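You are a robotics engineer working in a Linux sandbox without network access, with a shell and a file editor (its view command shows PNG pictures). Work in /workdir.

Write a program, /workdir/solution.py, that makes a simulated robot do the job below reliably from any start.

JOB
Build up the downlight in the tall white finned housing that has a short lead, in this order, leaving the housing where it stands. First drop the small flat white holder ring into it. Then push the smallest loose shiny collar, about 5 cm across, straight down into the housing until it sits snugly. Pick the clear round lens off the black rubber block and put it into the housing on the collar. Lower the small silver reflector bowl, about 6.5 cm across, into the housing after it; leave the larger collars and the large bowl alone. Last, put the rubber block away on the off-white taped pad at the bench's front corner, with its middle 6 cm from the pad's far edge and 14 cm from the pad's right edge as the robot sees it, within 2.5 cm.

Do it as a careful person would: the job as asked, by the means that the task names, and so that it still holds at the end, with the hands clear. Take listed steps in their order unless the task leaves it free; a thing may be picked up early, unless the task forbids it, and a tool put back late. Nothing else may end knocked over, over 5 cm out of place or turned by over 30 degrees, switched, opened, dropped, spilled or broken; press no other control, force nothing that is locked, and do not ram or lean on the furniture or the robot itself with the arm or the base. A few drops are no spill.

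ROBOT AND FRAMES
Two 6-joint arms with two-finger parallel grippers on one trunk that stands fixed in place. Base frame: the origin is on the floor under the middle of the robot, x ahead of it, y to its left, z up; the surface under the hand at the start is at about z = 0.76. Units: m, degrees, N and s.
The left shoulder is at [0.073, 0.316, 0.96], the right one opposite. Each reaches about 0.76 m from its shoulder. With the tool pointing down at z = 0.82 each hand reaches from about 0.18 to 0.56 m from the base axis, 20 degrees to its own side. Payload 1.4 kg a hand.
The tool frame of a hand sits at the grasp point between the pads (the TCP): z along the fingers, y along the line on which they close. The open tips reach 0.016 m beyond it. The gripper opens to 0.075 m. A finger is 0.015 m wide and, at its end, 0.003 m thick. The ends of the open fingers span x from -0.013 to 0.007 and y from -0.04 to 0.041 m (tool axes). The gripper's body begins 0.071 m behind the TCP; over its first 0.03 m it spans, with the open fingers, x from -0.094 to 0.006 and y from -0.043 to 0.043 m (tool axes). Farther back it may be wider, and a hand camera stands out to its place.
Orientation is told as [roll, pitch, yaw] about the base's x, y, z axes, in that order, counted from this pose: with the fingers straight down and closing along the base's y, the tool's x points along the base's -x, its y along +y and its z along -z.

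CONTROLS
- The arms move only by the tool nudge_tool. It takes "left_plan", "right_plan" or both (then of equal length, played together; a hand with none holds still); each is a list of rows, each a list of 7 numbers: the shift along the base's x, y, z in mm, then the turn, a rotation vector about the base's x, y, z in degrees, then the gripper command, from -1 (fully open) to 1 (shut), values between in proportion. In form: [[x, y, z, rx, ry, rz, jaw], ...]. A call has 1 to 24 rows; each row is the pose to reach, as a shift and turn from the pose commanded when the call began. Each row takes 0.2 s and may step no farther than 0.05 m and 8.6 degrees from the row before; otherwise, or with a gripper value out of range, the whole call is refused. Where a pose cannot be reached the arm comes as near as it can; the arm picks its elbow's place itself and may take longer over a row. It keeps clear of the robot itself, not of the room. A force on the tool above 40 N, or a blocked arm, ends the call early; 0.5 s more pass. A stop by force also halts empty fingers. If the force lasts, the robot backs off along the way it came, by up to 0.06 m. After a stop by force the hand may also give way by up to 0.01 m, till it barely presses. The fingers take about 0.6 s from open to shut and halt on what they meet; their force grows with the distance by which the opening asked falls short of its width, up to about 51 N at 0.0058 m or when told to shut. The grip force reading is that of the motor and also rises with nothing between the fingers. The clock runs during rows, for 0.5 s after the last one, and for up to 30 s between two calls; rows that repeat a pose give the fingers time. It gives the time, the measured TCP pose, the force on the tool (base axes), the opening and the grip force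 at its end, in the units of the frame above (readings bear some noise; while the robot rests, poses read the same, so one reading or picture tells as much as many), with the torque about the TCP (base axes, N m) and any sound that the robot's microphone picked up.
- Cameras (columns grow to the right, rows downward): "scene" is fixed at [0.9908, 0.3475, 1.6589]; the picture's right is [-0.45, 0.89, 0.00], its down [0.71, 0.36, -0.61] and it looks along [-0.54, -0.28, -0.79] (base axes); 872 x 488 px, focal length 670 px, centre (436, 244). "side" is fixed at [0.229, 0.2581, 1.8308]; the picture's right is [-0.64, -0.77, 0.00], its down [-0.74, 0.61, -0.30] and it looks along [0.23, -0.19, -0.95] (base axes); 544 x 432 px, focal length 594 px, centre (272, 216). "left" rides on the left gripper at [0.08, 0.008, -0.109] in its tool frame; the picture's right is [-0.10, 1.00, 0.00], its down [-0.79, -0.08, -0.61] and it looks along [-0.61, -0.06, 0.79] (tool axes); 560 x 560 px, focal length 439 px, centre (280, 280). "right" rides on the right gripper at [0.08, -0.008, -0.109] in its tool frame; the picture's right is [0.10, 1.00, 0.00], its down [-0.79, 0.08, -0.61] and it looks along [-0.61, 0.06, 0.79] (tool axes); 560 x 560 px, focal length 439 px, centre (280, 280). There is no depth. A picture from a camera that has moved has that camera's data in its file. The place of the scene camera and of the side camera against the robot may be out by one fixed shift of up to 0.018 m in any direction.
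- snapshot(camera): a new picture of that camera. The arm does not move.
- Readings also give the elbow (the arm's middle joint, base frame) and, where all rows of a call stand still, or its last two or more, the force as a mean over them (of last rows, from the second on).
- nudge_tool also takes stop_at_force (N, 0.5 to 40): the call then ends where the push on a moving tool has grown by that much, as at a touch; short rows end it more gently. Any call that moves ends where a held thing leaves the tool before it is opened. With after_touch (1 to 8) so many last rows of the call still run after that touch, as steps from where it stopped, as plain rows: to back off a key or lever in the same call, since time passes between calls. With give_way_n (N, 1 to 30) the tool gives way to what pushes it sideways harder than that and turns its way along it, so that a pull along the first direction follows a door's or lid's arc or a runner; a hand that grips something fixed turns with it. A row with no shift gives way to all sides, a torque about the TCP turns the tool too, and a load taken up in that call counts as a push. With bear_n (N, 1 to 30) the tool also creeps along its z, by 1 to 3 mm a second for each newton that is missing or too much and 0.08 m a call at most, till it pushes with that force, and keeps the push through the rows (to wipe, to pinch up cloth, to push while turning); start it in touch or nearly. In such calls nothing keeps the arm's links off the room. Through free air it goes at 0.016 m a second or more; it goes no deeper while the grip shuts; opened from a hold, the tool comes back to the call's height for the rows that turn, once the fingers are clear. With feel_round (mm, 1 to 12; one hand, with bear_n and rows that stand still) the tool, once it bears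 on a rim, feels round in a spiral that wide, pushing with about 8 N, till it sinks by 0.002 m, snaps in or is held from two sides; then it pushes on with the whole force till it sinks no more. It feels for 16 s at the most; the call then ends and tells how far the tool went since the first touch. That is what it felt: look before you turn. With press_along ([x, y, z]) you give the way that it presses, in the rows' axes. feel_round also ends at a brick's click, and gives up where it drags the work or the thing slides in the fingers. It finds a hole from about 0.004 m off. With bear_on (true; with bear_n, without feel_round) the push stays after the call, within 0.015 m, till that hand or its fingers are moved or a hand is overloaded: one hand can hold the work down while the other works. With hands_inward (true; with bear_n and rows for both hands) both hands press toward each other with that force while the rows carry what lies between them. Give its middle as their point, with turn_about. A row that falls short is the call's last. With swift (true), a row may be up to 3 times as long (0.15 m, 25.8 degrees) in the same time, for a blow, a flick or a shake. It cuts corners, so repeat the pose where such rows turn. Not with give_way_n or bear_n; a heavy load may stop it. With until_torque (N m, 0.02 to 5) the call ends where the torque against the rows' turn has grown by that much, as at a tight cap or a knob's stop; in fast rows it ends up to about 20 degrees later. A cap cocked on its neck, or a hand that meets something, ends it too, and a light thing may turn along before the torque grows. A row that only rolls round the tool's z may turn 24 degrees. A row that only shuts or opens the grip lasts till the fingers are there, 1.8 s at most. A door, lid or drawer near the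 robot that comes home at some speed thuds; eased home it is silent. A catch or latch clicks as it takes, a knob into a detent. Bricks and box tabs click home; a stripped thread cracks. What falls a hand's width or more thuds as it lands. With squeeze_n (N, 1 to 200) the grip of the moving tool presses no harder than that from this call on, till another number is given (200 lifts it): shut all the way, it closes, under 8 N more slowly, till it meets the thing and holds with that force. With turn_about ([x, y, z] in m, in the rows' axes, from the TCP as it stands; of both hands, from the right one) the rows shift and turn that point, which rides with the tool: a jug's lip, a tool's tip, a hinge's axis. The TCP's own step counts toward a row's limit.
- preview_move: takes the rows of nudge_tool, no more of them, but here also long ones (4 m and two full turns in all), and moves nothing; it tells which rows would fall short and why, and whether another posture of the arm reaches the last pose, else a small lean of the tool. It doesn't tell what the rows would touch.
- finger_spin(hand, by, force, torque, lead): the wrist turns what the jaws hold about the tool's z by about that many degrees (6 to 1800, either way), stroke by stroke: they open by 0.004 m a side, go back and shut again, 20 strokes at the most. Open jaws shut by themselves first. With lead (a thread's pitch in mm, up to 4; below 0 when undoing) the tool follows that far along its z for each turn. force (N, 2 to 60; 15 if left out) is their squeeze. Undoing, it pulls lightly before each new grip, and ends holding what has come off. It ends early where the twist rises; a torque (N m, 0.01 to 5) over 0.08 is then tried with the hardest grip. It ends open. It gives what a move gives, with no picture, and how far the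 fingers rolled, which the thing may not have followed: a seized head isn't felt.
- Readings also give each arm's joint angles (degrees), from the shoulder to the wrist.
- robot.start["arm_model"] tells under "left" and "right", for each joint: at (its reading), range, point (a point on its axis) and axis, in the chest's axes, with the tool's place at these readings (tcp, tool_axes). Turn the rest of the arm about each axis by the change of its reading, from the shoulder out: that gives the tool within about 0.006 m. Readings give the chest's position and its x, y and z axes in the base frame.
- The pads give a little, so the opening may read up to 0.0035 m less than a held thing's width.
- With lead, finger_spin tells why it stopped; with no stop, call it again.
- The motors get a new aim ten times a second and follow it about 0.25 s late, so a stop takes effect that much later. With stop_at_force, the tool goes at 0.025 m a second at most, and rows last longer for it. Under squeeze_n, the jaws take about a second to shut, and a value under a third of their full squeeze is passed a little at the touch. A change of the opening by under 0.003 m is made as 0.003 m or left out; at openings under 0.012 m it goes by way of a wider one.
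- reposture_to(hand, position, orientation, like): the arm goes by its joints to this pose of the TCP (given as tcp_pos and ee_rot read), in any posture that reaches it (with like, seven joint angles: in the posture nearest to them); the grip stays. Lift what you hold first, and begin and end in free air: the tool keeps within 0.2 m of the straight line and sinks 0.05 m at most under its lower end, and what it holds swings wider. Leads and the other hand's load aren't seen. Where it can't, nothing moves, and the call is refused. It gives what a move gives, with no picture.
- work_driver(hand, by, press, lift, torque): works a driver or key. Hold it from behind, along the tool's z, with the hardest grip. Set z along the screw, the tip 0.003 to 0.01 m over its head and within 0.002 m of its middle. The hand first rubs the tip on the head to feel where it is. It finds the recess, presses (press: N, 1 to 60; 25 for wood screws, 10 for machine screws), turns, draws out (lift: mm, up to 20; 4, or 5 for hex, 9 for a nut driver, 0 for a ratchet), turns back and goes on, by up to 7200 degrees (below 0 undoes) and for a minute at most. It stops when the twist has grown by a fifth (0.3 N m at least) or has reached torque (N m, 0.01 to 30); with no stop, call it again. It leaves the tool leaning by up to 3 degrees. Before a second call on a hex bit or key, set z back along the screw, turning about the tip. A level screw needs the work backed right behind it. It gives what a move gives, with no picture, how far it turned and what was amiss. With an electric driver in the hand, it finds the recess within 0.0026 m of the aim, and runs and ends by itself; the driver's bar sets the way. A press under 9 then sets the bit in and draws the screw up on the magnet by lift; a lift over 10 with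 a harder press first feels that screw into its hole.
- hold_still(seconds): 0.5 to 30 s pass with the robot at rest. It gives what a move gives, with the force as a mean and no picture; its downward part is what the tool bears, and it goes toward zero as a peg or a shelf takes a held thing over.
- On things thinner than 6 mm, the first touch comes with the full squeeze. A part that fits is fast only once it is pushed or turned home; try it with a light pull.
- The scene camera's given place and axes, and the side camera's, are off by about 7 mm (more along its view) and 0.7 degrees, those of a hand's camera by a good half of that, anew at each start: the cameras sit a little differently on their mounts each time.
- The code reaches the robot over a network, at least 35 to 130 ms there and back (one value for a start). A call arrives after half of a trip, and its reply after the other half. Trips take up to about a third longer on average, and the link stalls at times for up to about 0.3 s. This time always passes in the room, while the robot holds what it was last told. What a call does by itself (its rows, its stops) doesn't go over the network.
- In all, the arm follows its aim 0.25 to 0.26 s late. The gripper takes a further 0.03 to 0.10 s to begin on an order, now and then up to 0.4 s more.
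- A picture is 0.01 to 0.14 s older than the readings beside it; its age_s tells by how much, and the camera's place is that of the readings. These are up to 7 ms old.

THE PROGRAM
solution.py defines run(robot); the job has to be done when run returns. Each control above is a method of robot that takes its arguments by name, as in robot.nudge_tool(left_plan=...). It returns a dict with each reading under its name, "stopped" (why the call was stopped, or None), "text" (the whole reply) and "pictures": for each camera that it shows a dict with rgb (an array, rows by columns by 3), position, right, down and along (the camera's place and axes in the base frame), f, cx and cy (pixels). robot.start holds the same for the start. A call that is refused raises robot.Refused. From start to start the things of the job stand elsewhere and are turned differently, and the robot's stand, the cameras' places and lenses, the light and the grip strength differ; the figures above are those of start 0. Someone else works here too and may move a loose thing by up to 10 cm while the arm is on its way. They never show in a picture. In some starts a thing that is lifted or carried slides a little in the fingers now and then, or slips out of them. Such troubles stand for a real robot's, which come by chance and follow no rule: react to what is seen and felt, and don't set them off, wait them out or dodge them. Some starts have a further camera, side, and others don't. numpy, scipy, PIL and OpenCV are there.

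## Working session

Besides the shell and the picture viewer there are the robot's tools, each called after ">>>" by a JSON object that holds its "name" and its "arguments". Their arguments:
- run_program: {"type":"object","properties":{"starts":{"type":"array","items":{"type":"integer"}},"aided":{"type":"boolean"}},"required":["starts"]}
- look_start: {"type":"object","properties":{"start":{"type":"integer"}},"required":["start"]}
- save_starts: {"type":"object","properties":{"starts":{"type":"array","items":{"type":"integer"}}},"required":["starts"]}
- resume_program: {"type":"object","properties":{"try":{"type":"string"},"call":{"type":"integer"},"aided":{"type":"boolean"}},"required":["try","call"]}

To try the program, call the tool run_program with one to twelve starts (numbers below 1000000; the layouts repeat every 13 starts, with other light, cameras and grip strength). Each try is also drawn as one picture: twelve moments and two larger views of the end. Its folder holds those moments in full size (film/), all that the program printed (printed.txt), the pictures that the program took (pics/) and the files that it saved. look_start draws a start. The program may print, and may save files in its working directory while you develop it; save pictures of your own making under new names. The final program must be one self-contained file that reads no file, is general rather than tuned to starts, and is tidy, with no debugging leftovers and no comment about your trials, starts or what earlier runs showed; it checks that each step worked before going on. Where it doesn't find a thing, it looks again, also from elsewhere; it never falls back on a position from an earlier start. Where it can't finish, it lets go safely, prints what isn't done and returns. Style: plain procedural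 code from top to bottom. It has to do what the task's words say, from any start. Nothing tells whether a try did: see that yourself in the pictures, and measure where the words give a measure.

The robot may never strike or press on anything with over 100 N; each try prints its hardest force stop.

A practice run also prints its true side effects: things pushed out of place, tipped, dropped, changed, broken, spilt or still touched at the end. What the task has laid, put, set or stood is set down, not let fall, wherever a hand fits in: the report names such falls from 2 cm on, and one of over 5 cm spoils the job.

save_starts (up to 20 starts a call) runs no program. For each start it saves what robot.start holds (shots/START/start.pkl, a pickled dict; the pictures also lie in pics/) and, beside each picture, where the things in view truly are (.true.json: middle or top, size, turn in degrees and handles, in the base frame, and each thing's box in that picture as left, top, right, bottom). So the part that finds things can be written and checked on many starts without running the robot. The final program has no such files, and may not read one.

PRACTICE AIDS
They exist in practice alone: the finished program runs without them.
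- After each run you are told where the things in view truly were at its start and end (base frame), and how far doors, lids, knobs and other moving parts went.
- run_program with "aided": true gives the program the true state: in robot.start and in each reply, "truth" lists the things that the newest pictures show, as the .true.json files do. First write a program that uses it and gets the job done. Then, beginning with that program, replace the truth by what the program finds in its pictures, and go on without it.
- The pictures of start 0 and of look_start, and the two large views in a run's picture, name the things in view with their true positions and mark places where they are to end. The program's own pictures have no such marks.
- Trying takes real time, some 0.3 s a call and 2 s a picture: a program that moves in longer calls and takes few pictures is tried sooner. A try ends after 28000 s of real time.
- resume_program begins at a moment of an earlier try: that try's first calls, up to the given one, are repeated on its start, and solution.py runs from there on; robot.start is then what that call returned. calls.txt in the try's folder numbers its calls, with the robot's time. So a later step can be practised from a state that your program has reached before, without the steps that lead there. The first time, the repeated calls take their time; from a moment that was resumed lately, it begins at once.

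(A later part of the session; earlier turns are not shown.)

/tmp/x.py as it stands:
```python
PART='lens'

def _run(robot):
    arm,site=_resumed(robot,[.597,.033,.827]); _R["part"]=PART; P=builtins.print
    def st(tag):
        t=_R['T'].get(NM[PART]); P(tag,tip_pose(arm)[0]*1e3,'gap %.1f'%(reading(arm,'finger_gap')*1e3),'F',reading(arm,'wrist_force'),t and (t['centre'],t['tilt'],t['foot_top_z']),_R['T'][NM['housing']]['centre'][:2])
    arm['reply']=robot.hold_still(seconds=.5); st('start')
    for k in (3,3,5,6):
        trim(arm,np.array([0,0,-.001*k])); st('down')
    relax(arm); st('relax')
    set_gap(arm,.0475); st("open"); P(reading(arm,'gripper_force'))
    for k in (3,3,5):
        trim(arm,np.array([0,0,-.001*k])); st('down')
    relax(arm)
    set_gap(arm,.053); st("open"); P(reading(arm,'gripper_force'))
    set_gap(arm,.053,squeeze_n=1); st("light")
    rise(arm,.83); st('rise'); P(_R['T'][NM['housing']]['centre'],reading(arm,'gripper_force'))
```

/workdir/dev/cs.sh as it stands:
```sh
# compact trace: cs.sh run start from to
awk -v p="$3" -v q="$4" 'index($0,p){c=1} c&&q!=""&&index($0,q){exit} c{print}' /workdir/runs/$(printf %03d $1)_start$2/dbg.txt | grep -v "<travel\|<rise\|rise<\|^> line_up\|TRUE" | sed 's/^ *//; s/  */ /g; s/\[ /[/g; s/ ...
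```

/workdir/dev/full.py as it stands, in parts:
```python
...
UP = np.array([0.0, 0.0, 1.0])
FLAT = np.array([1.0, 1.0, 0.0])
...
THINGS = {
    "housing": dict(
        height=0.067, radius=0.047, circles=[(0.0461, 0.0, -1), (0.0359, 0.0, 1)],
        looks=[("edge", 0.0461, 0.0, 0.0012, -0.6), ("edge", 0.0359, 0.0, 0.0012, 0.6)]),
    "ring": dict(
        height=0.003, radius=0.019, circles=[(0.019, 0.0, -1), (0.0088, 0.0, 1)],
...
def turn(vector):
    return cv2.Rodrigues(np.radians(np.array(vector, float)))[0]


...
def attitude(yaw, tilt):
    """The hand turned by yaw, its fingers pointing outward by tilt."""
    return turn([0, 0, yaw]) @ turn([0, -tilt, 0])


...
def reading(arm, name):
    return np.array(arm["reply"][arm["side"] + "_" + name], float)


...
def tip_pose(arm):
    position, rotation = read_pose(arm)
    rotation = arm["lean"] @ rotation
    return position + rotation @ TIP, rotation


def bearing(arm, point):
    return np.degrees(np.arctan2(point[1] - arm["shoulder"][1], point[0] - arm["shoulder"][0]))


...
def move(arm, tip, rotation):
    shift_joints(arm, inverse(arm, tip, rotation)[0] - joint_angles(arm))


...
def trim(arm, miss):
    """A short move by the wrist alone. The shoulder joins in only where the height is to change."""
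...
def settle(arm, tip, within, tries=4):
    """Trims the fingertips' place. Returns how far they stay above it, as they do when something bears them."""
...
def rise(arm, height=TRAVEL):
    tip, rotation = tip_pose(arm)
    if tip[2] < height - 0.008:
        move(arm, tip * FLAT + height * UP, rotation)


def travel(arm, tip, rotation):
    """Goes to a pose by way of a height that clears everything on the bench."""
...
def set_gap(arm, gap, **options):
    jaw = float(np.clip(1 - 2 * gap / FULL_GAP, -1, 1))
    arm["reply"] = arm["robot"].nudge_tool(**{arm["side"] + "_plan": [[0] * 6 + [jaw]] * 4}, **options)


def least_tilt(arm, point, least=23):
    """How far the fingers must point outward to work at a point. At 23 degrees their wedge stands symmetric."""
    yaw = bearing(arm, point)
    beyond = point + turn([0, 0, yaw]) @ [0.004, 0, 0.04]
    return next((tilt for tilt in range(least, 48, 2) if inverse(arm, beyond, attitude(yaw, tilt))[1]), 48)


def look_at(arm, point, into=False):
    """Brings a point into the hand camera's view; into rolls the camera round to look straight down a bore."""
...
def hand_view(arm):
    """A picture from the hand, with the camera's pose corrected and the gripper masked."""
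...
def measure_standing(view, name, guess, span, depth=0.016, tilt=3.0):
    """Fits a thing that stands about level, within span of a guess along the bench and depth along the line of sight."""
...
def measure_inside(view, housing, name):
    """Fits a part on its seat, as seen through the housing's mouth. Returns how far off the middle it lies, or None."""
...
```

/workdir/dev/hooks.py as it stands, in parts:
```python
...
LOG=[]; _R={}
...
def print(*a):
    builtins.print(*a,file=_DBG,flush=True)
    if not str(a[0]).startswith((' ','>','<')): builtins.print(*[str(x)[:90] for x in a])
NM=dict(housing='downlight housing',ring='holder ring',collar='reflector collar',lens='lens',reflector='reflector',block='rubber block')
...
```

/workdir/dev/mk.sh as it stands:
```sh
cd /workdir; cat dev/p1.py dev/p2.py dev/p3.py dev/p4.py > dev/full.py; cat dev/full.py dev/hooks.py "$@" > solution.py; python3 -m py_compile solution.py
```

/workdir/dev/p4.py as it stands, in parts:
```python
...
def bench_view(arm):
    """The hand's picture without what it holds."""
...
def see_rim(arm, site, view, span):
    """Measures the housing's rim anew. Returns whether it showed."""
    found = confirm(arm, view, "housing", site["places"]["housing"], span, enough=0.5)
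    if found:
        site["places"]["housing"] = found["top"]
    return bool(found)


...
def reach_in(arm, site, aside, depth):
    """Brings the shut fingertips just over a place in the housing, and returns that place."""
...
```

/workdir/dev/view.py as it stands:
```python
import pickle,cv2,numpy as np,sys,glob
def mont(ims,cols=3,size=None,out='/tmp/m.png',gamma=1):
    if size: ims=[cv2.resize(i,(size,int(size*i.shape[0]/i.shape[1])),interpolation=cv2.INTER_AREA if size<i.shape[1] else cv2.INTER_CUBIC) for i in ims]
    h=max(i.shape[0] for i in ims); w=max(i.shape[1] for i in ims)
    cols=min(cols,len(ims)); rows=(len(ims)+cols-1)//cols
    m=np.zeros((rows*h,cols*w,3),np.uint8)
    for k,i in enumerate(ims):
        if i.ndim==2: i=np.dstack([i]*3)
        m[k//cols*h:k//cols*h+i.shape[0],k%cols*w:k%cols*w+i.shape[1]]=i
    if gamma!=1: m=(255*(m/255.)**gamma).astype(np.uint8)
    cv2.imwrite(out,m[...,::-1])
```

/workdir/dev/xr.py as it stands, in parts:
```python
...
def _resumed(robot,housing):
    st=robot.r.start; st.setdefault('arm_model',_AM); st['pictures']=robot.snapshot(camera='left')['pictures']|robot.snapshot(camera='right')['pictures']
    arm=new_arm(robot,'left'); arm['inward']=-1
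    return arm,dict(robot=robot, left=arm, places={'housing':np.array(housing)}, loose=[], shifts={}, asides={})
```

View /tmp/m.png

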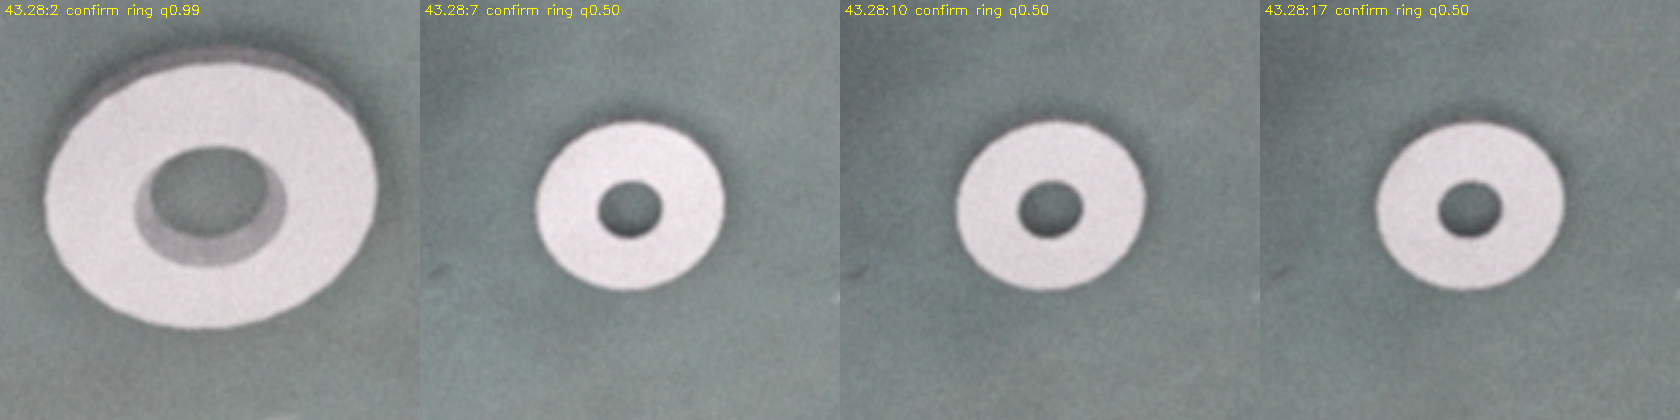

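```bash
cd /workdir; python3 - <<'E'
import glob,re,os
for d in sorted(glob.glob('runs/0[1-4]*_start*')):
    f=d+'/dbg.txt'
    if not os.path.exists(f): continue
    L=open(f).read().split('\n')
    for i,l in enumerate(L):
        if re.match(r'(ring|collar|lens|reflector|block): .*(left the tool|no longer)',l):
            nxt=[x for x in L[i:i+12] if '-H' in x]
            prev=[x for x in L[max(0,i-12):i] if ' . ' in x]
            g=lambda s:re.sub(r' +',' ',re.sub(r' H \[.*?\] t\d+','',re.sub(r' F \[.*?\]','',s)))[:110]
            print(d[5:],l[:9],'|',g(prev[-1]) if prev else '','|',g(nxt[-1]).split('/')[-1] if nxt else '')
E
```

```text
020_start1 ring: sto |  | 
026_start3 reflector |  . 160 lower_till_borne<g tip [465.1 101.3 812.2] gap 40.8/1 ref-H [-2 -2] bot 780 t12 | 0 ref-H [-3 -2] bot 776 t15
028_start10 reflector |  . 193 move<travel tip [516.3 50.4 865. ] gap 40.0/0 ref-H [-2 -1] bot 780 t10 | 0 ref-H [-2 -1] bot 780 t10
028_start8 collar: s |  . 69 move<travel tip [405.6 -13.9 879.3] gap 37.8/0 col-H [-159 -72] bot 760 t0 | 0 col-H [-159 -72] bot 760 t0
028_start9 ring: sto |  . 39 move<sink_loose tip [617.2 201.3 814.1] gap 25.7/0 rin-H [ 8 -2] bot 776 t0 | 0 rin-H [ 8 -2] bot 776 t0
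031_start25 ring: sto |  . 23 move<take tip [432.5 378.8 778. ] gap 26.9/0 rin-H [-135 229] bot 760 t0 | 0 rin-H [-135 229] bot 760 t0
031_start25 ring: sto |  . 39 move<take tip [435.7 378.7 777.4] gap 25.2/0 rin-H [-135 227] bot 760 t0 | 0 rin-H [-135 227] bot 760 t0
035_start18 ring: sto |  . 30 move<travel tip [575.4 203.9 876.4] gap 22.8/0 rin-H [-3 94] bot 760 t0 | 0 rin-H [-3 94] bot 760 t0
035_start22 ring: sto |  . 28 travel<line_up tip [616. 308.3 880.1] gap 22.6/0 rin-H [ 6 80] bot 760 t0 | 0 rin-H [ 6 80] bot 760 t0
043_start16 ring: sto |  . 32 move<travel tip [465.1 97.2 874. ] gap 25.4/0 rin-H [11 -9] bot 776 t0 | 0 rin-H [11 -9] bot 776 t0
043_start17 ring: sto |  . 24 move<take tip [550.3 351.2 777.8] gap 25.3/0 rin-H [-74 198] bot 760 t0 | 0 rin-H [-74 198] bot 760 t0
043_start28 ring: sto |  . 26 move<travel tip [493.8 67.1 874.5] gap 25.4/0 rin-H [69 63] bot 760 t180 | 0 rin-H [69 63] bot 760 t180
```

```bash
cd /workdir; W=150 sh dev/cs.sh 43 20 "release ring" "> build_in ['lens']" | grep -v "^> \(locate\|take\)" | head -70
```

```text
release ring top [596.1 28.8 819.4] off [-0.8 0.3 3.5]
. 40 gap>41.0 tip [597.2 27.8 817.4] 40.6/0 rin-H [1 -1] bot 776 t0
. 41 gap>0.0 tip [598.7 27.4 821. ] 0.0/17 rin-H [1 -1] bot 776 t0
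> look_inside ['ring'] t=33.6 call=42
[13] look_inside housing [593.1 29.8 837.3] d [-1.8 0.2 2.3] tilt [0. 0.9] q 0.94
[14] look_inside ring [593.6 29.1 788.4] d [1.3 -0.8 0.1] tilt [0.3 0.3] q 1.00
< tip [626.7 37.9 930.8] gap 0.0 [1.3 -0.8 0. ]
> build_in ['collar'] t=35.9 call=45
. 48 travel<look_at tip [540.7 30.7 930.3] 0.0/17 rin-H [1 -1] bot 776 t0
. 49 travel<look_at tip [454.5 20.5 931.9] 0.0/17 rin-H [1 -1] bot 776 t0
[15] confirm collar [403.2 -19. 793.1] d [-1.8 2.5 5.1] tilt [-0.6 1.8] q 0.79
. 52 gap>66.0 tip [369.3 10.4 932.7] 65.9/0 rin-H [1 -1] bot 776 t0
[16] confirm collar [407.8 -16.4 795.7] d [-0.2 1.1 1.9] tilt [-0.3 1.5] q 0.91
. 56 move<take tip [409. -16.9 806.1] 65.9/0 rin-H [1 -1] bot 776 t0
[17] confirm collar [408.7 -16.1 795.6] d [-0.4 0. -0.1] tilt [0. -0.1] q 0.92
. 58 move<take tip [407.9 -16.6 776.5] 65.9/0 rin-H [1 -1] bot 776 t0
. 59 gap>0.0 tip [408.6 -16.4 776.5] 50.6/12 rin-H [1 -1] bot 776 t0
. 60 move<take tip [408.1 -14.8 794. ] 50.6/12 col-H [-186 -43] bot 776 t0
[18] see_load collar [408.5 -14.4 814.1] d [0.2 0.2 1.1] tilt [0. 0.7] q 0.74
> put_in ['collar'] t=50.1 call=61
. 63 travel<line_up tip [471.9 -2.8 879.1] 50.6/12 col-H [-122 -32] bot 862 t1
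. 64 travel<line_up tip [533.6 9.8 877.1] 50.6/12 col-H [-61 -21] bot 860 t2
[19] see_load collar [593. 22.2 865.5] d [0. 0. 0.] tilt [-0.8 -1. ] q 0.50
[20] rim [596.1 28.8 834.4] d [1.6 6.3 7.4] tilt [0.8 -0.3] q 0.85
. 68 trim<line_up tip [595.5 28.1 842.9] 50.6/11 col-H [2 -2] bot 825 t2
[21] see_load collar [595. 28.4 863.1] d [0. 0. 0.] tilt [0.1 -1.3] q 0.54
[22] rim [596.4 28.8 834.6] d [0.4 0.5 0.3] tilt [-0.1 0.1] q 0.91
. 70 trim<line_up tip [595.1 30.8 845.1] 50.6/12 col-H [0 -1] bot 827 t1
[23] see_load collar [594.5 30.5 866.4] d [-0.3 -0.6 1.1] tilt [0.2 -1.6] q 0.60
[24] rim [597.3 29.6 836.1] d [0.9 0.8 1.5] tilt [-0.1 -0.1] q 0.88
. 72 trim<line_up tip [596.7 28.6 846.9] 50.6/12 col-H [3 -1] bot 829 t2
[25] see_load collar [596. 28.8 866.6] d [0.2 0.5 -1.6] tilt [0.5 -2.5] q 0.68
[26] rim [596.3 28.9 835.1] d [-1. -0.8 -0.9] tilt [0.1 0.1] q 0.93
> sink_loose [] t=58.0 call=73
. 74 move<sink_loose tip [599.5 25.9 834.2] 50.6/12 col-H [6 -3] bot 816 t3
[27] rim [595.7 28.7 834. ] d [-0.6 -0.1 -1.2] tilt [-0.1 -0. ] q 0.74
. 76 trim<sink_loose tip [595. 29.7 823.2] 50.6/12 col-H [1 0] bot 806 t2
[28] rim [596.1 29.3 834.1] d [0.5 0.5 0.1] tilt [-0.1 0.1] q 0.79
. 78 trim<sink_loose tip [596.2 29.7 825.4] 50.6/12 col-H [2 0] bot 807 t2
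[29] rim [596.2 29. 835. ] d [0.1 -0.3 1. ] tilt [-0. -0.1] q 0.79
. 80 trim<sink_loose tip [599.2 28.1 827.4] 50.6/12 col-H [5 -2] bot 808 t2
[30] rim [596.5 28.8 835.7] d [0.3 -0.2 0.7] tilt [-0.1 -0. ] q 0.74
release collar top [598.4 28.4 847. ] off [-0.7 0.3 19.6]
. 82 gap>55.2 tip [598.5 26.6 827.2] 55.5/0 col-H [5 -2] bot 775 t4
. 83 gap>0.0 tip [598.8 25.5 829.5] 0.0/21 col-H [5 -2] bot 775 t4
> look_inside ['collar'] t=69.2 call=84
[31] look_inside housing [594.6 29.3 835.7] d [-1.9 0.4 0.1] tilt [-0.3 0.2] q 0.97
[32] look_inside collar [600.9 27.6 813.5] d [6.3 -1.6 1.8] tilt [0.3 3.7] q 0.79
[33] look_inside ring [606.3 31.4 786.4] d [11.8 2.4 -0.4] tilt [-0. 1.4] q 0.51
< tip [627.1 35.7 940.6] gap 0.0 [6.3 -1.6 0. ]
> centre_collar [] t=71.5 call=87
. 88 gap>0.0 tip [627.3 36. 940.9] 0.0/20 col-H [5 -2] bot 775 t4
[34] rim [595.9 27.6 835.3] d [-0.5 -1.3 -0.4] tilt [0.1 0. ] q 0.97
. 92 move<reach_in tip [600.7 26.7 819.3] 0.0/20 col-H [5 -2] bot 775 t4
. 93 trim<settle tip [600.3 26.9 817.2] 0.0/21 col-H [5 -2] bot 775 t4
. 94 trim<settle tip [604.9 25.6 817.9] 0.0/20 col-H [5 -2] bot 775 t4
. 95 trim<settle tip [602.3 24.7 817.6] 0.0/20 col-H [5 -2] bot 775 t4
[35] rim [595.7 27.4 835.5] d [-0.3 -0.1 0.2] tilt [-0.1 -0.1] q 0.86
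. 97 trim<settle tip [601.9 25. 815.6] 0.0/20 col-H [5 -2] bot 775 t4
. 98 centre_collar<g tip [599.5 26.8 810.9] 0.0/21 col-H [5 -2] bot 775 t4
. 99 trim<centre_collar tip [598.7 25.9 810.9] 0.0/21 col-H [5 -2] bot 775 t4
. 100 trim<centre_collar tip [597.6 26.3 810.5] 0.0/20 col-H [4 -1] bot 775 t4
. 101 trim<centre_collar tip [594.7 27.3 810.2] 0.0/21 col-H [1 -1] bot 775 t4
. 102 centre_collar<g tip [596.3 27.4 812.9] 0.0/20 col-H [1 -1] bot 775 t4
> look_inside ['collar'] t=84.9 call=103
[36] look_inside housing [594.8 28.7 836.9] d [-0.8 1.3 1.4] tilt [-0.4 0. ] q 0.94
[37] look_inside collar [597.2 28.3 814.7] d [2.4 -0.3 1.8] tilt [0.6 4.1] q 0.72
[38] look_inside ring [601.3 32. 790.9] d [6.5 3.6 3. ] tilt [0.7 -0.6] q 0.39
< tip [626.4 33.9 930.1] gap 0.0 [2.4 -0.3 0. ]
> press_collar [] t=87.2 call=106
```

```bash
cd /workdir; cat > dev/t17.py <<'E'
import glob,re,os,sys,numpy as np
np.set_printoptions(precision=1,suppress=True)
num=lambda s:np.array([float(x) for x in re.findall(r'-?\d+\.?\d*',s)])
part=sys.argv[1]
for d in sorted(glob.glob('runs/0*_start*')):
    f=d+'/dbg.txt'
    if not os.path.exists(f) or int(d[5:8])<int(sys.argv[2]): continue
    L=open(f).read().split('\n')
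    for i,l in enumerate(L):
        if l.startswith('  release '+part):
            top=num(l.split('top')[1].split('off')[0]); off=num(l.split('off')[1])
            rim=[x for x in L[:i] if 'confirm housing' in x][-1]; rim=num(rim.split('housing')[1].split('d')[0])
            T=[num(x) for x in L[i:i+12] if 'TRUE' in x and part in x]
            ring=[x for x in L[:i] if 'rin-H' in x]; ring=num(ring[-1].split('rin-H')[1])[:2] if ring else None
            if not T: continue
            t=T[0]; true=(t[:2]-t[6:8])*1e3
            b=np.arctan2(rim[1]-300,rim[0]-60); R=np.array([[np.cos(b),np.sin(b)],[-np.sin(b),np.cos(b)]])
            print(d[5:],'meas',R@(top-rim)[:2],'true',R@true,'err',R@(true-(top-rim)[:2]),'ring',R@ring,'rel %.1f'%np.linalg.norm(true-ring),'off',off,'t',t[3],'z %.0f'%(t[4]*1e3),'->',(T[1][3],T[1][4]) if len(T)>1 else '')
E
python3 dev/t17.py collar 28 | sed 's/np.float64//g'
```

```text
028_start0 meas [-0.4 -0.2] true [-1.  -0.2] err [-0.6  0. ] ring [-1.  -0.2] rel 0.0 off [ 5.5 -0.9 19.7] t 2.0 z 808 -> ((2.0), (0.808))
028_start10 meas [-1.9  1.1] true [-1.8  1.3] err [0.  0.1] ring [-1.4  0.4] rel 1.0 off [ 0.  -0.2 20.9] t 1.0 z 806 -> ((0.0), (0.776))
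028_start3 meas [1.5 0.3] true [2.2 0. ] err [ 0.7 -0.3] ring [ 1.3 -0.4] rel 1.0 off [ 1.3 -0.7 17.4] t 0.0 z 805 -> ((0.0), (0.776))
028_start6 meas [-1.7  1.6] true [-1.8  1.3] err [-0.2 -0.3] ring [-0.5  0.9] rel 1.4 off [ 4.4 -1.8 20.6] t 2.0 z 810 -> ((0.0), (0.776))
028_start8 meas [-0.8  0.7] true [-0.4  0.9] err [0.4 0.2] ring [0. 0.] rel 1.0 off [-1.3  0.4 19.5] t 2.0 z 809 -> ((0.0), (0.776))
028_start9 meas [ 1.2 -0.3] true [ 1.2 -0.8] err [-0.  -0.5] ring [ 8.2 -0.6] rel 7.1 off [ 1.3 -0.9 19.8] t 1.0 z 808 -> ((5.0), (0.775))
031_start13 meas [1.7 1.2] true [6.9 1.1] err [ 5.2 -0.1] ring [0.8 1.1] rel 6.1 off [-5.8  1.4 22.3] t 3.0 z 808 -> ((5.0), (0.775))
031_start14 meas [1.5 0.2] true [6.3 0.6] err [4.8 0.4] ring [ 2.2 -0.1] rel 4.1 off [-4.1  1.  24.7] t 5.0 z 806 -> ((4.0), (0.775))
031_start19 meas [-2.6  1. ] true [-1.   1.7] err [1.7 0.7] ring [-1.4  0.4] rel 1.4 off [ 0.5 -0.4 19.6] t 2.0 z 808 -> ((0.0), (0.776))
031_start21 meas [0.5 1.1] true [1.8 0.9] err [ 1.3 -0.2] ring [0.9 0.4] rel 1.0 off [ 1.6 -0.8 20.8] t 1.0 z 809 -> ((0.0), (0.776))
031_start23 meas [-0.5 -0.1] true [0. 0.] err [0.5 0.1] ring [0. 0.] rel 0.0 off [ 0.3 -0.4 19.4] t 0.0 z 810 -> ((0.0), (0.776))
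031_start25 meas [-0.5 -0.7] true [0. 0.] err [0.5 0.7] ring [ 0.3 -1. ] rel 1.0 off [ 1.1 -1.  20.1] t 0.0 z 808 -> ((0.0), (0.776))
035_start15 meas [-1.2  0.6] true [-1.4  0.4] err [-0.1 -0.2] ring [-0.9 -0.5] rel 1.0 off [-1.4  1.6 18.8] t 3.0 z 804 -> ((0.0), (0.776))
035_start17 meas [0.6 0.1] true [ 2.4 -1.4] err [ 1.9 -1.6] ring [ 1.2 -0.7] rel 1.4 off [ 0.1  1.4 20.8] t 2.0 z 808 -> ((0.0), (0.776))
035_start18 meas [-0.3 -0.2] true [ 0.3 -1. ] err [ 0.6 -0.8] ring [ 1.3 -0.6] rel 1.0 off [-0.2  0.7 18.7] t 3.0 z 806 -> ((0.0), (0.776))
035_start20 meas [-0.6  0.3] true [2.2 0. ] err [ 2.8 -0.3] ring [0. 0.] rel 2.2 off [ 1.4 -0.2 20.9] t 1.0 z 810 -> ((0.0), (0.776))
035_start22 meas [-1.   0.3] true [-1.  -0.2] err [-0.  -0.5] ring [ 0.2 -1. ] rel 1.4 off [ 1.4 -0.2 19.5] t 1.0 z 810 -> ((0.0), (0.776))
035_start24 meas [-0.6  1.9] true [0.9 0.3] err [ 1.6 -1.6] ring [-0.9 -0.3] rel 2.0 off [ 1.4  0.9 20.5] t 1.0 z 807 -> ((0.0), (0.776))
035_start26 meas [-0.2  0.4] true [-0.2  1. ] err [0.  0.6] ring [0. 0.] rel 1.0 off [ 1.8  0.  21.1] t 1.0 z 810 -> ((0.0), (0.776))
043_start16 meas [ 2.7 -0.3] true [ 4.  -1.3] err [ 1.3 -1. ] ring [13.9 -3.1] rel 10.0 off [ 2.7 -0.  21.9] t 2.0 z 810 -> ((4.0), (0.775))
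043_start17 meas [-0.6 -1.7] true [-3.6 -2. ] err [-3.  -0.3] ring [-0.7 -1.2] rel 3.0 off [ 2.7  0.1 22.2] t 1.0 z 809 -> ((1.0), (0.776))
043_start20 meas [1.9 0.5] true [5.4 0.5] err [ 3.5 -0. ] ring [ 1.3 -0.4] rel 4.1 off [-0.7  0.3 19.6] t 2.0 z 808 -> ((4.0), (0.775))
043_start24 meas [0.3 1.4] true [1.9 0.6] err [ 1.6 -0.7] ring [-0.3  0.9] rel 2.2 off [ 2.1  1.3 20.9] t 3.0 z 812 -> ((0.0), (0.776))
043_start27 meas [0.8 0.1] true [0.9 0.4] err [0.1 0.3] ring [ 1.3 -0.5] rel 1.0 off [ 0.9 -0.6 20.2] t 0.0 z 808 -> ((0.0), (0.776))
```

```bash
cd /workdir; cat > dev/t18.py <<'E'
import glob,re,os,sys,numpy as np
np.set_printoptions(precision=1,suppress=True)
num=lambda s:np.array([float(x) for x in re.findall(r'-?\d+\.?\d*',s)])
part=sys.argv[1]
for d in sorted(glob.glob('runs/0*_start*')):
    f=d+'/dbg.txt'
    if not os.path.exists(f) or int(d[5:8])<int(sys.argv[2]): continue
    L=open(f).read().split('\n')
    for i,l in enumerate(L):
        if l.startswith('  release '+part):
            top=num(l.split('top')[1].split('off')[0]); off=num(l.split('off')[1])
            rim=[x for x in L[:i] if 'confirm housing' in x][-1]; rim=num(rim.split('housing')[1].split('d')[0])
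            T=[num(x) for x in L[i:i+12] if 'TRUE' in x and part in x]
            if not T: continue
            t=T[0]; true=(t[:2]-t[6:8])*1e3
            b=np.arctan2(rim[1]-300,rim[0]-60); R=np.array([[np.cos(b),np.sin(b)],[-np.sin(b),np.cos(b)]])
            k=max(j for j in range(i) if L[j].startswith('> take'))
            conf=[x for x in L[k:i] if 'confirm '+part in x]
            sl=[x for x in L[k:i] if 'see_load '+part in x]
            P=lambda x:num(x.split(part)[1].split('d')[0]); D=lambda x:num(x.split(' d ')[1].split('tilt')[0]); Q=lambda x:x.split(' q ')[1][:4]
            print(d[5:],'err',R@(true-(top-rim)[:2]),'zerr %.1f'%((t[5]-.827)*1e3-(top-rim)[2]),'| conf z %.1f %.1f q%s'%(P(conf[0])[2],P(conf[-1])[2],Q(conf[-1])),'rim z %.1f'%rim[2],'| dz',np.array([D(x)[2] for x in sl]),Q(sl[0]))
E
python3 dev/t18.py collar 35; python3 dev/t18.py lens 35
```

```text
035_start15 err [-0.1 -0.2] zerr 0.9 | conf z 794.4 794.5 q0.89 rim z 833.2 | dz [1. 0. 0.] 0.89
035_start17 err [ 1.9 -1.6] zerr 1.2 | conf z 789.9 790.3 q0.92 rim z 828.7 | dz [-0.4  1.1  0.   0. ] 0.78
035_start18 err [ 0.6 -0.8] zerr 1.4 | conf z 791.2 791.3 q0.87 rim z 830.6 | dz [-0.6  0.   0.   0. ] 0.88
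035_start20 err [ 2.8 -0.3] zerr -0.5 | conf z 795.6 795.7 q0.94 rim z 833.6 | dz [ 1.6 -0.8  0.   0.   0.   0. ] 0.76
035_start22 err [-0.  -0.5] zerr 0.0 | conf z 793.7 793.5 q0.84 rim z 832.8 | dz [-0.2  0.   0.   0.   0. ] 0.84
035_start24 err [ 1.6 -1.6] zerr -0.9 | conf z 802.5 802.3 q0.89 rim z 841.3 | dz [0.3 0.  0.  0.  0. ] 0.93
035_start26 err [0.  0.6] zerr 0.7 | conf z 791.5 791.8 q0.90 rim z 831.5 | dz [-0.1  0.   0. ] 0.71
043_start16 err [ 1.3 -1. ] zerr 0.5 | conf z 795.7 795.7 q0.90 rim z 834.4 | dz [0.6 0.  0. ] 0.88
043_start17 err [-3.  -0.3] zerr -0.2 | conf z 789.7 789.9 q0.88 rim z 828.6 | dz [0.5 0.  0.  0. ] 0.72
043_start20 err [ 3.5 -0. ] zerr 0.7 | conf z 795.7 795.6 q0.92 rim z 835.7 | dz [ 1.1  0.   0.   1.1 -1.6] 0.74
043_start24 err [ 1.6 -0.7] zerr 1.0 | conf z 802.1 802.0 q0.92 rim z 839.9 | dz [0.6 0. ] 0.92
043_start27 err [0.1 0.3] zerr 0.4 | conf z 790.8 790.9 q0.89 rim z 830.0 | dz [-0.1  0.   0. ] 0.88
035_start15 err [-0.7  0.6] zerr 1.6 | conf z 790.8 790.9 q0.88 rim z 833.5 | dz [0.4 0.  0. ] 0.89
035_start17 err [-1.9  0. ] zerr 1.3 | conf z 787.3 787.7 q0.70 rim z 829.3 | dz [-0.5  0.   0.   0.   2.7 -2.5  0.   0.   0. ] 0.73
035_start18 err [-2.1  0.4] zerr 1.5 | conf z 788.1 788.7 q0.84 rim z 831.4 | dz [-1.  0.  0.  0.] 0.81
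035_start20 err [-2.5 -0. ] zerr 1.1 | conf z 791.4 791.6 q0.85 rim z 833.8 | dz [-0.  1. -1.  0.  0.] 0.79
035_start22 err [-1.6  0. ] zerr 1.5 | conf z 790.7 790.8 q0.78 rim z 833.7 | dz [ 1.7 -2.8  1.   0.   0. ] 0.78
035_start24 err [-1.7 -0.4] zerr 1.3 | conf z 798.0 797.7 q0.90 rim z 839.8 | dz [0. 0. 0. 0. 0.] 0.91
035_start26 err [-1.4 -0. ] zerr 0.9 | conf z 789.2 789.3 q0.79 rim z 832.5 | dz [-0.1  0.   0. ] 0.77
043_start16 err [-0.6  1.4] zerr 1.5 | conf z 792.3 792.3 q0.84 rim z 834.2 | dz [0.2 0.  0. ] 0.92
043_start17 err [-1.6  0. ] zerr 1.4 | conf z 787.2 787.3 q0.71 rim z 828.2 | dz [0.6 0.  0.  0. ] 0.72
043_start20 err [-1.7  0.6] zerr 3.1 | conf z 792.0 791.8 q0.85 rim z 835.4 | dz [-0.1  1.1 -1.4] 0.78
043_start24 err [-1.2  0.8] zerr 1.4 | conf z 797.8 797.9 q0.88 rim z 840.0 | dz [0.6 0. ] 0.93
043_start27 err [-1.4  0.3] zerr 1.2 | conf z 788.3 788.3 q0.82 rim z 830.9 | dz [0.5 0.  0.  0.  0. ] 0.81
```

```bash
cd /workdir; W=150 sh dev/cs.sh 43 17 "> take ['collar" "> look_inside ['collar" | grep -v "^> \(locate\|take\)" | head -50; python3 dev/lg.py "43.20:17,18,25,30" "dict(half=130,K=1.6,cols=4,dots=True,mask=False)"
```

```text
. 69 gap>66.0 tip [373.4 64.8 935.1] 65.9/0 rin-H [-1 -1] bot 776 t0
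[19] confirm collar [407.8 37.8 789.7] d [-4.2 -2.6 0.7] tilt [0.4 1.9] q 0.89
. 73 move<take tip [406.8 38.8 797.2] 65.9/0 rin-H [-1 -1] bot 776 t0
. 74 trim<settle tip [411.4 36.6 802. ] 65.9/0 rin-H [-1 -1] bot 776 t0
. 75 trim<settle tip [410.8 35.7 802.7] 65.9/0 rin-H [-1 -1] bot 776 t0
. 76 trim<settle tip [410.7 38.7 800.8] 65.9/0 rin-H [-1 -1] bot 776 t0
[20] confirm collar [408.3 36.8 789.9] d [-1.2 -0.7 0.3] tilt [0.1 -0.1] q 0.88
. 78 move<take tip [407.9 37. 770.4] 65.9/0 rin-H [-1 -1] bot 776 t0
. 79 gap>0.0 tip [406.1 37.1 768.2] 51.4/15 rin-H [-1 -1] bot 776 t0
. 80 move<take tip [404.2 38.8 785.7] 51.4/15 col-H [-218 -116] bot 777 t0
[21] see_load collar [406.2 38. 808. ] d [-0.2 -0.3 0.5] tilt [0.1 0.4] q 0.72
> put_in ['collar'] t=73.7 call=81
. 83 travel<line_up tip [459.7 69.7 877. ] 51.4/15 col-H [-163 -87] bot 869 t0
. 84 travel<line_up tip [514. 100.8 875.6] 51.4/14 col-H [-109 -55] bot 868 t0
. 85 travel<line_up tip [569.9 132.9 875.7] 51.4/15 col-H [-53 -24] bot 868 t0
[22] see_load collar [623.9 162.3 868.8] d [0. 0. 0.] tilt [0. 0.7] q 0.61
[23] rim [625.2 155.1 829.8] d [-0.8 -6.9 2.8] tilt [-0. -0.9] q 0.77
. 89 move<line_up tip [621.1 156.8 837.3] 51.4/14 col-H [-2 2] bot 829 t0
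[24] see_load collar [623.1 156.9 859.5] d [0. 0. 0.] tilt [-0.2 0.2] q 0.59
[25] rim [624.5 154.5 829.6] d [-0.1 -0.6 -0.1] tilt [-0.1 0. ] q 0.80
. 91 trim<line_up tip [622.1 153.5 837.4] 51.4/15 col-H [-1 -1] bot 828 t1
[26] see_load collar [624. 153.8 859.7] d [0. 0. 0.] tilt [-0.8 -0. ] q 0.46
[27] rim [624.2 154. 829.3] d [-0.3 -0.5 -0.4] tilt [-0.2 -0.1] q 0.84
> sink_loose [] t=81.7 call=92
. 93 move<sink_loose tip [621.8 153.2 822. ] 51.4/15 col-H [-1 -1] bot 813 t1
[28] rim [623.8 153.9 828.3] d [-0.4 -0.2 -0.9] tilt [0. -0.] q 0.73
. 95 trim<sink_loose tip [618.9 152.7 817.6] 51.4/15 col-H [-4 -1] bot 809 t1
[29] rim [622.3 154.5 828.6] d [-1.6 0.6 0.3] tilt [-0.4 -1. ] q 0.66
release collar top [621.3 153. 839.8] off [2.7 0.1 22.2]
. 97 gap>55.2 tip [618.9 153.1 817.6] 54.1/0 H [626 157 795] t1 col-H [-4 0] bot 776 t1
. 98 gap>54.1 tip [618.9 153. 817.6] 54.1/0 H [626 157 795] t1 col-H [-4 0] bot 776 t1
. 99 gap>0.0 tip [617.4 153.4 815.9] 0.2/0 col-H [-4 -1] bot 776 t0
```

View /tmp/m.png

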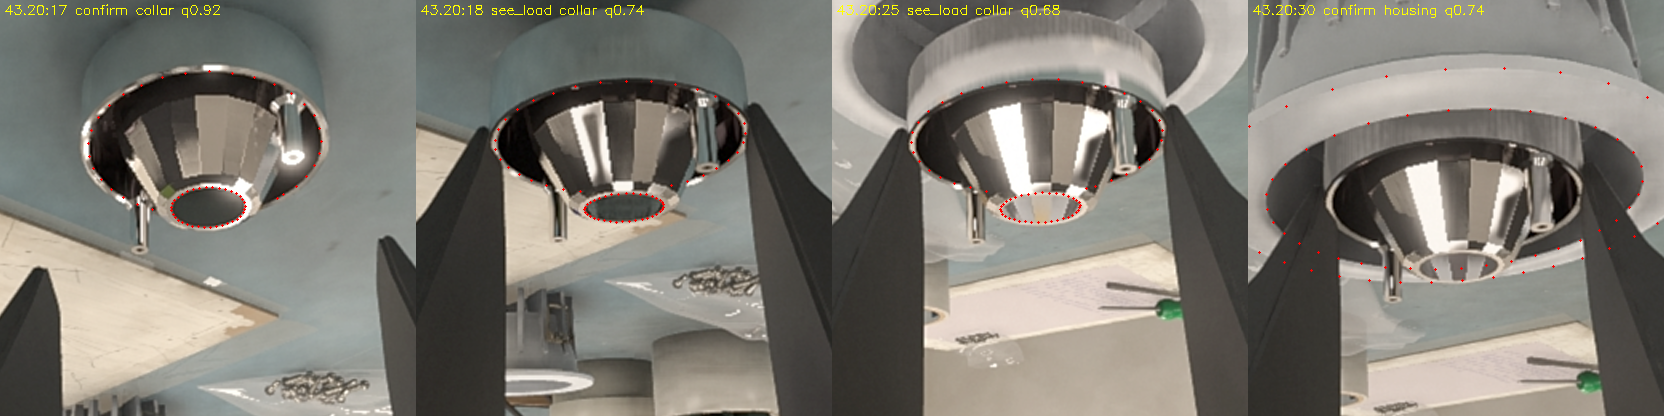

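```bash
cd /workdir; for s in 16 17 20 24 27; do W=120 sh dev/cs.sh 43 $s "> press_collar" "> look_inside" | tail -7 | grep -v "^<\|trim"; echo; done; grep -n "hole" dev/x*.py dev/e*.py | head
```

```text
. 83 press_collar<g tip [464.4 96.4 810.6] 0.0/0 col-H [2 -1] bot 775 t4
. 84 press_collar<g tip [462.6 96.6 808.6] 0.0/0 col-H [2 -1] bot 775 t4
. 85 press_collar<g tip [461.3 97. 806.5] 0.0/0 col-H [2 -1] bot 775 t4
. 86 press_collar<g tip [465.1 96.4 811.8] 0.0/0 col-H [2 -1] bot 775 t4

. 112 press_collar<g tip [618.8 157.5 804.6] 0.2/0 col-H [-4 -1] bot 776 t0
. 113 press_collar<g tip [617.7 158.5 802.3] 0.2/0 col-H [-4 -1] bot 776 t0
. 114 press_collar<g tip [616.2 159. 799.8] 0.2/0 col-H [-4 -1] bot 776 t0
. 115 press_collar<g tip [619.1 157.5 805.2] 0.2/0 col-H [-4 -1] bot 776 t0

[40] rim [596.7 29.8 833.9] d [1. 2. -1.1] tilt [-0. 0.1] q 0.88
. 117 press_collar<g tip [597.1 29. 810.5] 0.0/20 col-H [1 -1] bot 775 t4
. 118 press_collar<g tip [595.8 28.8 807.9] 0.0/20 col-H [1 -1] bot 775 t4
. 119 press_collar<g tip [593.8 29. 805.4] 0.0/20 col-H [1 -1] bot 775 t4
. 120 press_collar<g tip [598.2 28.9 812. ] 0.0/20 col-H [1 -1] bot 775 t4

. 82 press_collar<g tip [542.9 138.1 814.1] 0.0/23 col-H [3 1] bot 776 t0
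. 83 press_collar<g tip [541.2 137.5 810.9] 0.0/22 col-H [3 1] bot 776 t0
. 84 press_collar<g tip [539.4 136.9 808.2] 0.0/22 col-H [3 1] bot 776 t0
. 85 press_collar<g tip [542.6 137.5 815.6] 0.0/23 col-H [3 1] bot 776 t0

[26] rim [545.4 85.2 830.3] d [-0.4 -1.4 0.8] tilt [-0. -0.1] q 0.90
. 87 press_collar<g tip [545.1 86.9 804.9] 0.0/31 col-H [1 0] bot 776 t0
. 88 press_collar<g tip [544.1 86.7 803.2] 0.0/31 col-H [1 0] bot 776 t0
. 89 press_collar<g tip [543.2 87.7 801.5] 0.0/30 col-H [1 0] bot 776 t0
. 90 press_collar<g tip [545.8 87.5 805.6] 0.0/31 col-H [1 0] bot 776 t0
```

```bash
cd /workdir; grep -n "centre_collar\|look_inside \[\|> press" runs/043_start20/dbg.txt runs/043_start16/dbg.txt | cut -c1-150; grep -h "look_inside \(collar\|housing\)" runs/043_start16/dbg.txt | cut -c1-150 | head
cat > dev/x12.py <<'E'

def _run(robot):
    arm,site=_resumed(robot,HOUSING); _R["part"]='collar'; P=builtins.print
    site['hands']={n:['left'] for n in THINGS}
    def st(tag):
        T=_R['T']; H=np.array(T[NM['housing']]['centre']); s=''
        for n in ('collar','ring'):
            t=T.get(NM[n])
            if t: s+=' %s %s t%s'%(n,(np.array(t['centre'])-H)[:2]*1e3,t['tilt'])
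        P(tag,(tip_pose(arm)[0]-site['places']['housing'])*1e3,s)
    arm['reply']=robot.hold_still(seconds=.5); st('start')
    set_gap(arm,0.075); bench_view(arm)
    def look():
        look_at(arm, site["places"]["housing"], into=True)
        view = hand_view(arm)
        housing = measure_standing(view, "housing", site["places"]["housing"], 0.035)
        upright=turn(housing['tilt']); seat=housing["top"] - 0.024 * upright @ UP
        aside=measure_inside(view,housing,'collar'); part=LOG[-2]['found']
        lean=(upright.T@turn(part['tilt'])@UP)*FLAT
        P('aside',aside*1e3,'lean',np.degrees(lean)); st('looked')
        return aside,lean
    aside,lean=look()
    low=lean/np.linalg.norm(lean)
    reach_in(arm,site,aside+0.019*low,0.024+0.008); st('beside')
    for k in range(6):
        trim(arm,-0.002*low); st('push')
    rise(arm); look()
E
(echo "HOUSING=[.596,.029,.835]"; cat dev/xr.py dev/x12.py) > /tmp/x.py; sh dev/mk.sh /tmp/x.py
```

```text
runs/043_start20/dbg.txt:50:> look_inside ['ring'] t=33.6 call=42
runs/043_start20/dbg.txt:106:> look_inside ['collar'] t=69.2 call=84
runs/043_start20/dbg.txt:113:> centre_collar [] t=71.5 call=87
runs/043_start20/dbg.txt:124:      . 98 centre_collar<g tip [599.5  26.8 810.9] F [ 2.  -0.9  5.5] gap 0.0/21  H [597  33 794] t0 col-H [ 5 -2] bot 77
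runs/043_start20/dbg.txt:125:      . 99 trim<centre_collar tip [598.7  25.9 810.9] F [-0.3 -0.5  5.3] gap 0.0/21  H [597  33 794] t0 col-H [ 5 -2] bot
runs/043_start20/dbg.txt:126:      . 100 trim<centre_collar tip [597.6  26.3 810.5] F [-1.1 -1.1  6.2] gap 0.0/20  H [597  33 794] t0 col-H [ 4 -1] bo
runs/043_start20/dbg.txt:127:      . 101 trim<centre_collar tip [594.7  27.3 810.2] F [-3.5  1.7  4.5] gap 0.0/21  H [597  33 794] t0 col-H [ 1 -1] bo
runs/043_start20/dbg.txt:128:      . 102 centre_collar<g tip [596.3  27.4 812.9] F [ 1.6 -1.   1. ] gap 0.0/20  H [597  33 794] t0 col-H [ 1 -1] bot 7
runs/043_start20/dbg.txt:130:> look_inside ['collar'] t=84.9 call=103
runs/043_start20/dbg.txt:137:> press_collar [] t=87.2 call=106
runs/043_start20/dbg.txt:154:> look_inside ['collar'] t=99.9 call=121
runs/043_start20/dbg.txt:209:> look_inside ['lens'] t=130.5 call=161
runs/043_start20/dbg.txt:313:> look_inside ['reflector'] t=191.3 call=235
runs/043_start16/dbg.txt:40:> look_inside ['ring'] t=31.6 call=34
runs/043_start16/dbg.txt:87:> look_inside ['collar'] t=63.6 call=69
runs/043_start16/dbg.txt:95:> press_collar [] t=66.8 call=73
runs/043_start16/dbg.txt:111:> look_inside ['collar'] t=78.7 call=87
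runs/043_start16/dbg.txt:164:> look_inside ['lens'] t=109.3 call=125
runs/043_start16/dbg.txt:267:> look_inside ['reflector'] t=171.4 call=199
   [5] look_inside housing [468.9  94.5 837.6] d [ 3.4 -3.  10.6] tilt [-1.5  1.2]  q 0.89 err [ 1.9 -8.5 10.6]
   [18] look_inside housing [470.8  99.3 836.6] d [6.3 3.8 2.2] tilt [ 0.9 -0. ]  q 0.92 err [ 3.8 -3.7  9.6]
   [19] look_inside collar [471.7  99.7 815.3] d [0.9 0.1 2.7] tilt [-1.6 -3.5]  q 0.81 err [ 2.7 -2.3 12.3]
   [23] look_inside housing [470.8  99.2 836.6] d [6.1 2.7 2.5] tilt [ 1.1 -0.3]  q 0.91 err [ 3.8 -3.8  9.6]
   [24] look_inside collar [472.2  99.6 815.5] d [ 1.2 -0.1  2.8] tilt [-1.6 -3.6]  q 0.81 err [ 3.2 -2.4 12.5]
   [37] look_inside housing [469.1 100.4 837.4] d [5.  2.4 3.3] tilt [1.6 0.7]  q 0.94 err [ 2.1 -2.6 10.4]
   [65] look_inside housing [469.  100.8 838. ] d [5.3 3.  4.3] tilt [1.3 0.3]  q 0.92 err [ 3.  -3.2 11. ]
```

>>> {"name": "resume_program", "arguments": {"try": "043_start20", "call": 87, "aided": true}}

```text
start 20: the program ran to its end; ended at 99 s after 30 calls; force stops 0; side effects: none; picture: runs/044_start20/film.png
truly, at the start (base frame, m): holder ring middle [0.6, 0.202, 0.762], turned -92.0 degrees; downlight housing middle [0.597, 0.033, 0.794], turned 115.0 degrees; reflector collar middle [0.41, -0.01, 0.774], turned -90.0 degrees; first housing mouth top [0.597, 0.033, 0.775], turned 123.0 degrees; lens middle [0.39, 0.09, 0.785], turned -90.0 degrees; reflector middle [0.43, 0.19, 0.776], turned -90.0 degrees; rubber block middle [0.39, 0.09, 0.772], turned -90.0 degrees; taped work pad top [0.384, -0.232, 0.762], turned -90.0 degrees; right torque collar middle [0.375, -0.355, 0.971], turned to 60.0 degrees (shut 0.0, open 200.0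); tissue paper middle [0.36, 0.306, 0.762], its own corners [[0.351, 0.303, 0.764], [0.356, 0.297, 0.76], [0.369, 0.308, 0.76], [0.363, 0.315, 0.76]], 100% lying open; electric screwdriver middle [0.376, -0.355, 1.085], turned -60.0 degrees; right driver bit middle [0.374, -0.355, 0.917], turned to -0.0 degrees (shut 0.0, open 360.0); tissue paper middle [0.314, -0.265, 0.762], its own corners [[0.274, -0.246, 0.762], [0.295, -0.305, 0.762], [0.353, -0.283, 0.762], [0.332, -0.225, 0.762]], 100% lying open; right start lever middle [0.388, -0.376, 1.057], turned to -0.0 degrees (shut 0.0, open 4.0); small downlight housing middle [0.541, -0.219, 0.783], turned -90.0 degrees; screw middle [0.578, -0.137, 0.762], turned -64.0 degrees
truly, at the end (base frame, m): holder ring middle [0.588, 0.036, 0.778], turned -88.0 degrees; downlight housing middle [0.599, 0.034, 0.794], turned 114.0 degrees; reflector collar middle [0.594, 0.035, 0.792], turned -68.0 degrees; first housing mouth top [0.599, 0.034, 0.775], turned 122.0 degrees; lens middle [0.39, 0.09, 0.785], turned -90.0 degrees; reflector middle [0.43, 0.19, 0.776], turned -90.0 degrees; rubber block middle [0.39, 0.09, 0.772], turned -90.0 degrees; taped work pad top [0.384, -0.232, 0.762], turned -90.0 degrees; downlight lead middle [0.645, 0.051, 0.764]; lead connector middle [0.684, 0.051, 0.763], turned 86.0 degrees; screw bag middle [0.673, -0.112, 0.783]; electric screwdriver middle [0.376, -0.355, 1.085], turned -60.0 degrees; right torque collar middle [0.375, -0.355, 0.971], turned to 60.0 degrees (shut 0.0, open 200.0); right start lever middle [0.388, -0.376, 1.057], turned to -0.0 degrees (shut 0.0, open 4.0); right driver bit middle [0.374, -0.355, 0.917], turned to -0.0 degrees (shut 0.0, open 360.0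); small downlight housing middle [0.541, -0.219, 0.783], turned -90.0 degrees
truly, parts that move: right torque collar turns from 0 (shut) to 200 (open) degrees: 60 at the start, 60 to 60 on the way, 60 at the end; right driver bit turns from 0 (shut) to 360 (open) degrees: -0 at the start, -0 to -0 on the way, -0 at the end; right start lever turns from 0 (shut) to 4 (open) degrees: -0 at the start, -0 to -0 on the way, -0 at the end
start [ 31.9   6.7 106.1]  collar [ 5. -2.] t4 ring [-1. -1.] t0
aside [ 6.5 -1.8  0. ] lean [ 3.7 -1.1  0. ]
looked [25.1  8.7 95.4]  collar [ 5. -2.] t4 ring [-1. -1.] t0
beside [ 23.9  -6.6 -30.9]  collar [ 4. -2.] t4 ring [-2. -1.] t0
push [ 24.   -6.5 -31.2]  collar [ 4. -2.] t4 ring [-2. -1.] t0
push [ 21.7  -5.9 -31.3]  collar [ 3. -1.] t4 ring [-3.  0.] t0
push [ 21.7  -6.2 -32. ]  collar [ 2. -1.] t4 ring [-4.  0.] t0
push [ 18.8  -4.3 -32.2]  collar [-1.  0.] t4 ring [-7.  1.] t0
push [ 19.8  -4.9 -33. ]  collar [-1.  0.] t4 ring [-7.  1.] t0
push [ 16.4  -3.  -33.9]  collar [-5.  1.] t4 ring [-10.   2.] t0
aside [-4.5  2.5  0. ] lean [-0.1 -0.1  0. ]
looked [29.   8.3 91.4]  collar [-5.  1.] t4 ring [-11.   2.] t0
calls 30 pics 8 real 27 s cpu 1
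```

```bash
cd /workdir; python3 - <<'E'
s=open('dev/x12.py').read()
a=s.index("    low=lean")
s=s[:a]+'''    low=lean/np.linalg.norm(lean)
    rim = site["places"]["housing"]
    rotation = attitude(bearing(arm, rim), least_tilt(arm, rim))
    set_gap(arm, 0.036)
    travel(arm, rim + 0.012 * UP, rotation)
    for height, span in ((0.008, 0.02), (-0.004, 0.008)):
        see_rim(arm, site, hand_view(arm), span)
        place = site["places"]["housing"] + aside - 0.024 * UP
        if height > 0.005:
            move(arm, place + height * UP, rotation)
        settle(arm, place + height * UP, 0.0015, tries=3)
    st('round')
    set_gap(arm,0,squeeze_n=8); st('grip %.1f'%(reading(arm,'finger_gap')*1e3))
    trim(arm,0.006*UP); st('up %.1f z%s'%(reading(arm,'finger_gap')*1e3,_R['T'].get(NM['collar'],{}).get('foot_top_z')))
    trim(arm,-0.005*low); st('over %.1f z%s'%(reading(arm,'finger_gap')*1e3,_R['T'].get(NM['collar'],{}).get('foot_top_z')))
    set_gap(arm,0.036); st('open')
    rise(arm); look()
'''
open('dev/x13.py','w').write(s)
E
(echo "HOUSING=[.596,.029,.835]"; cat dev/xr.py dev/x13.py) > /tmp/x.py; sh dev/mk.sh /tmp/x.py
```

```text
(no output)
```

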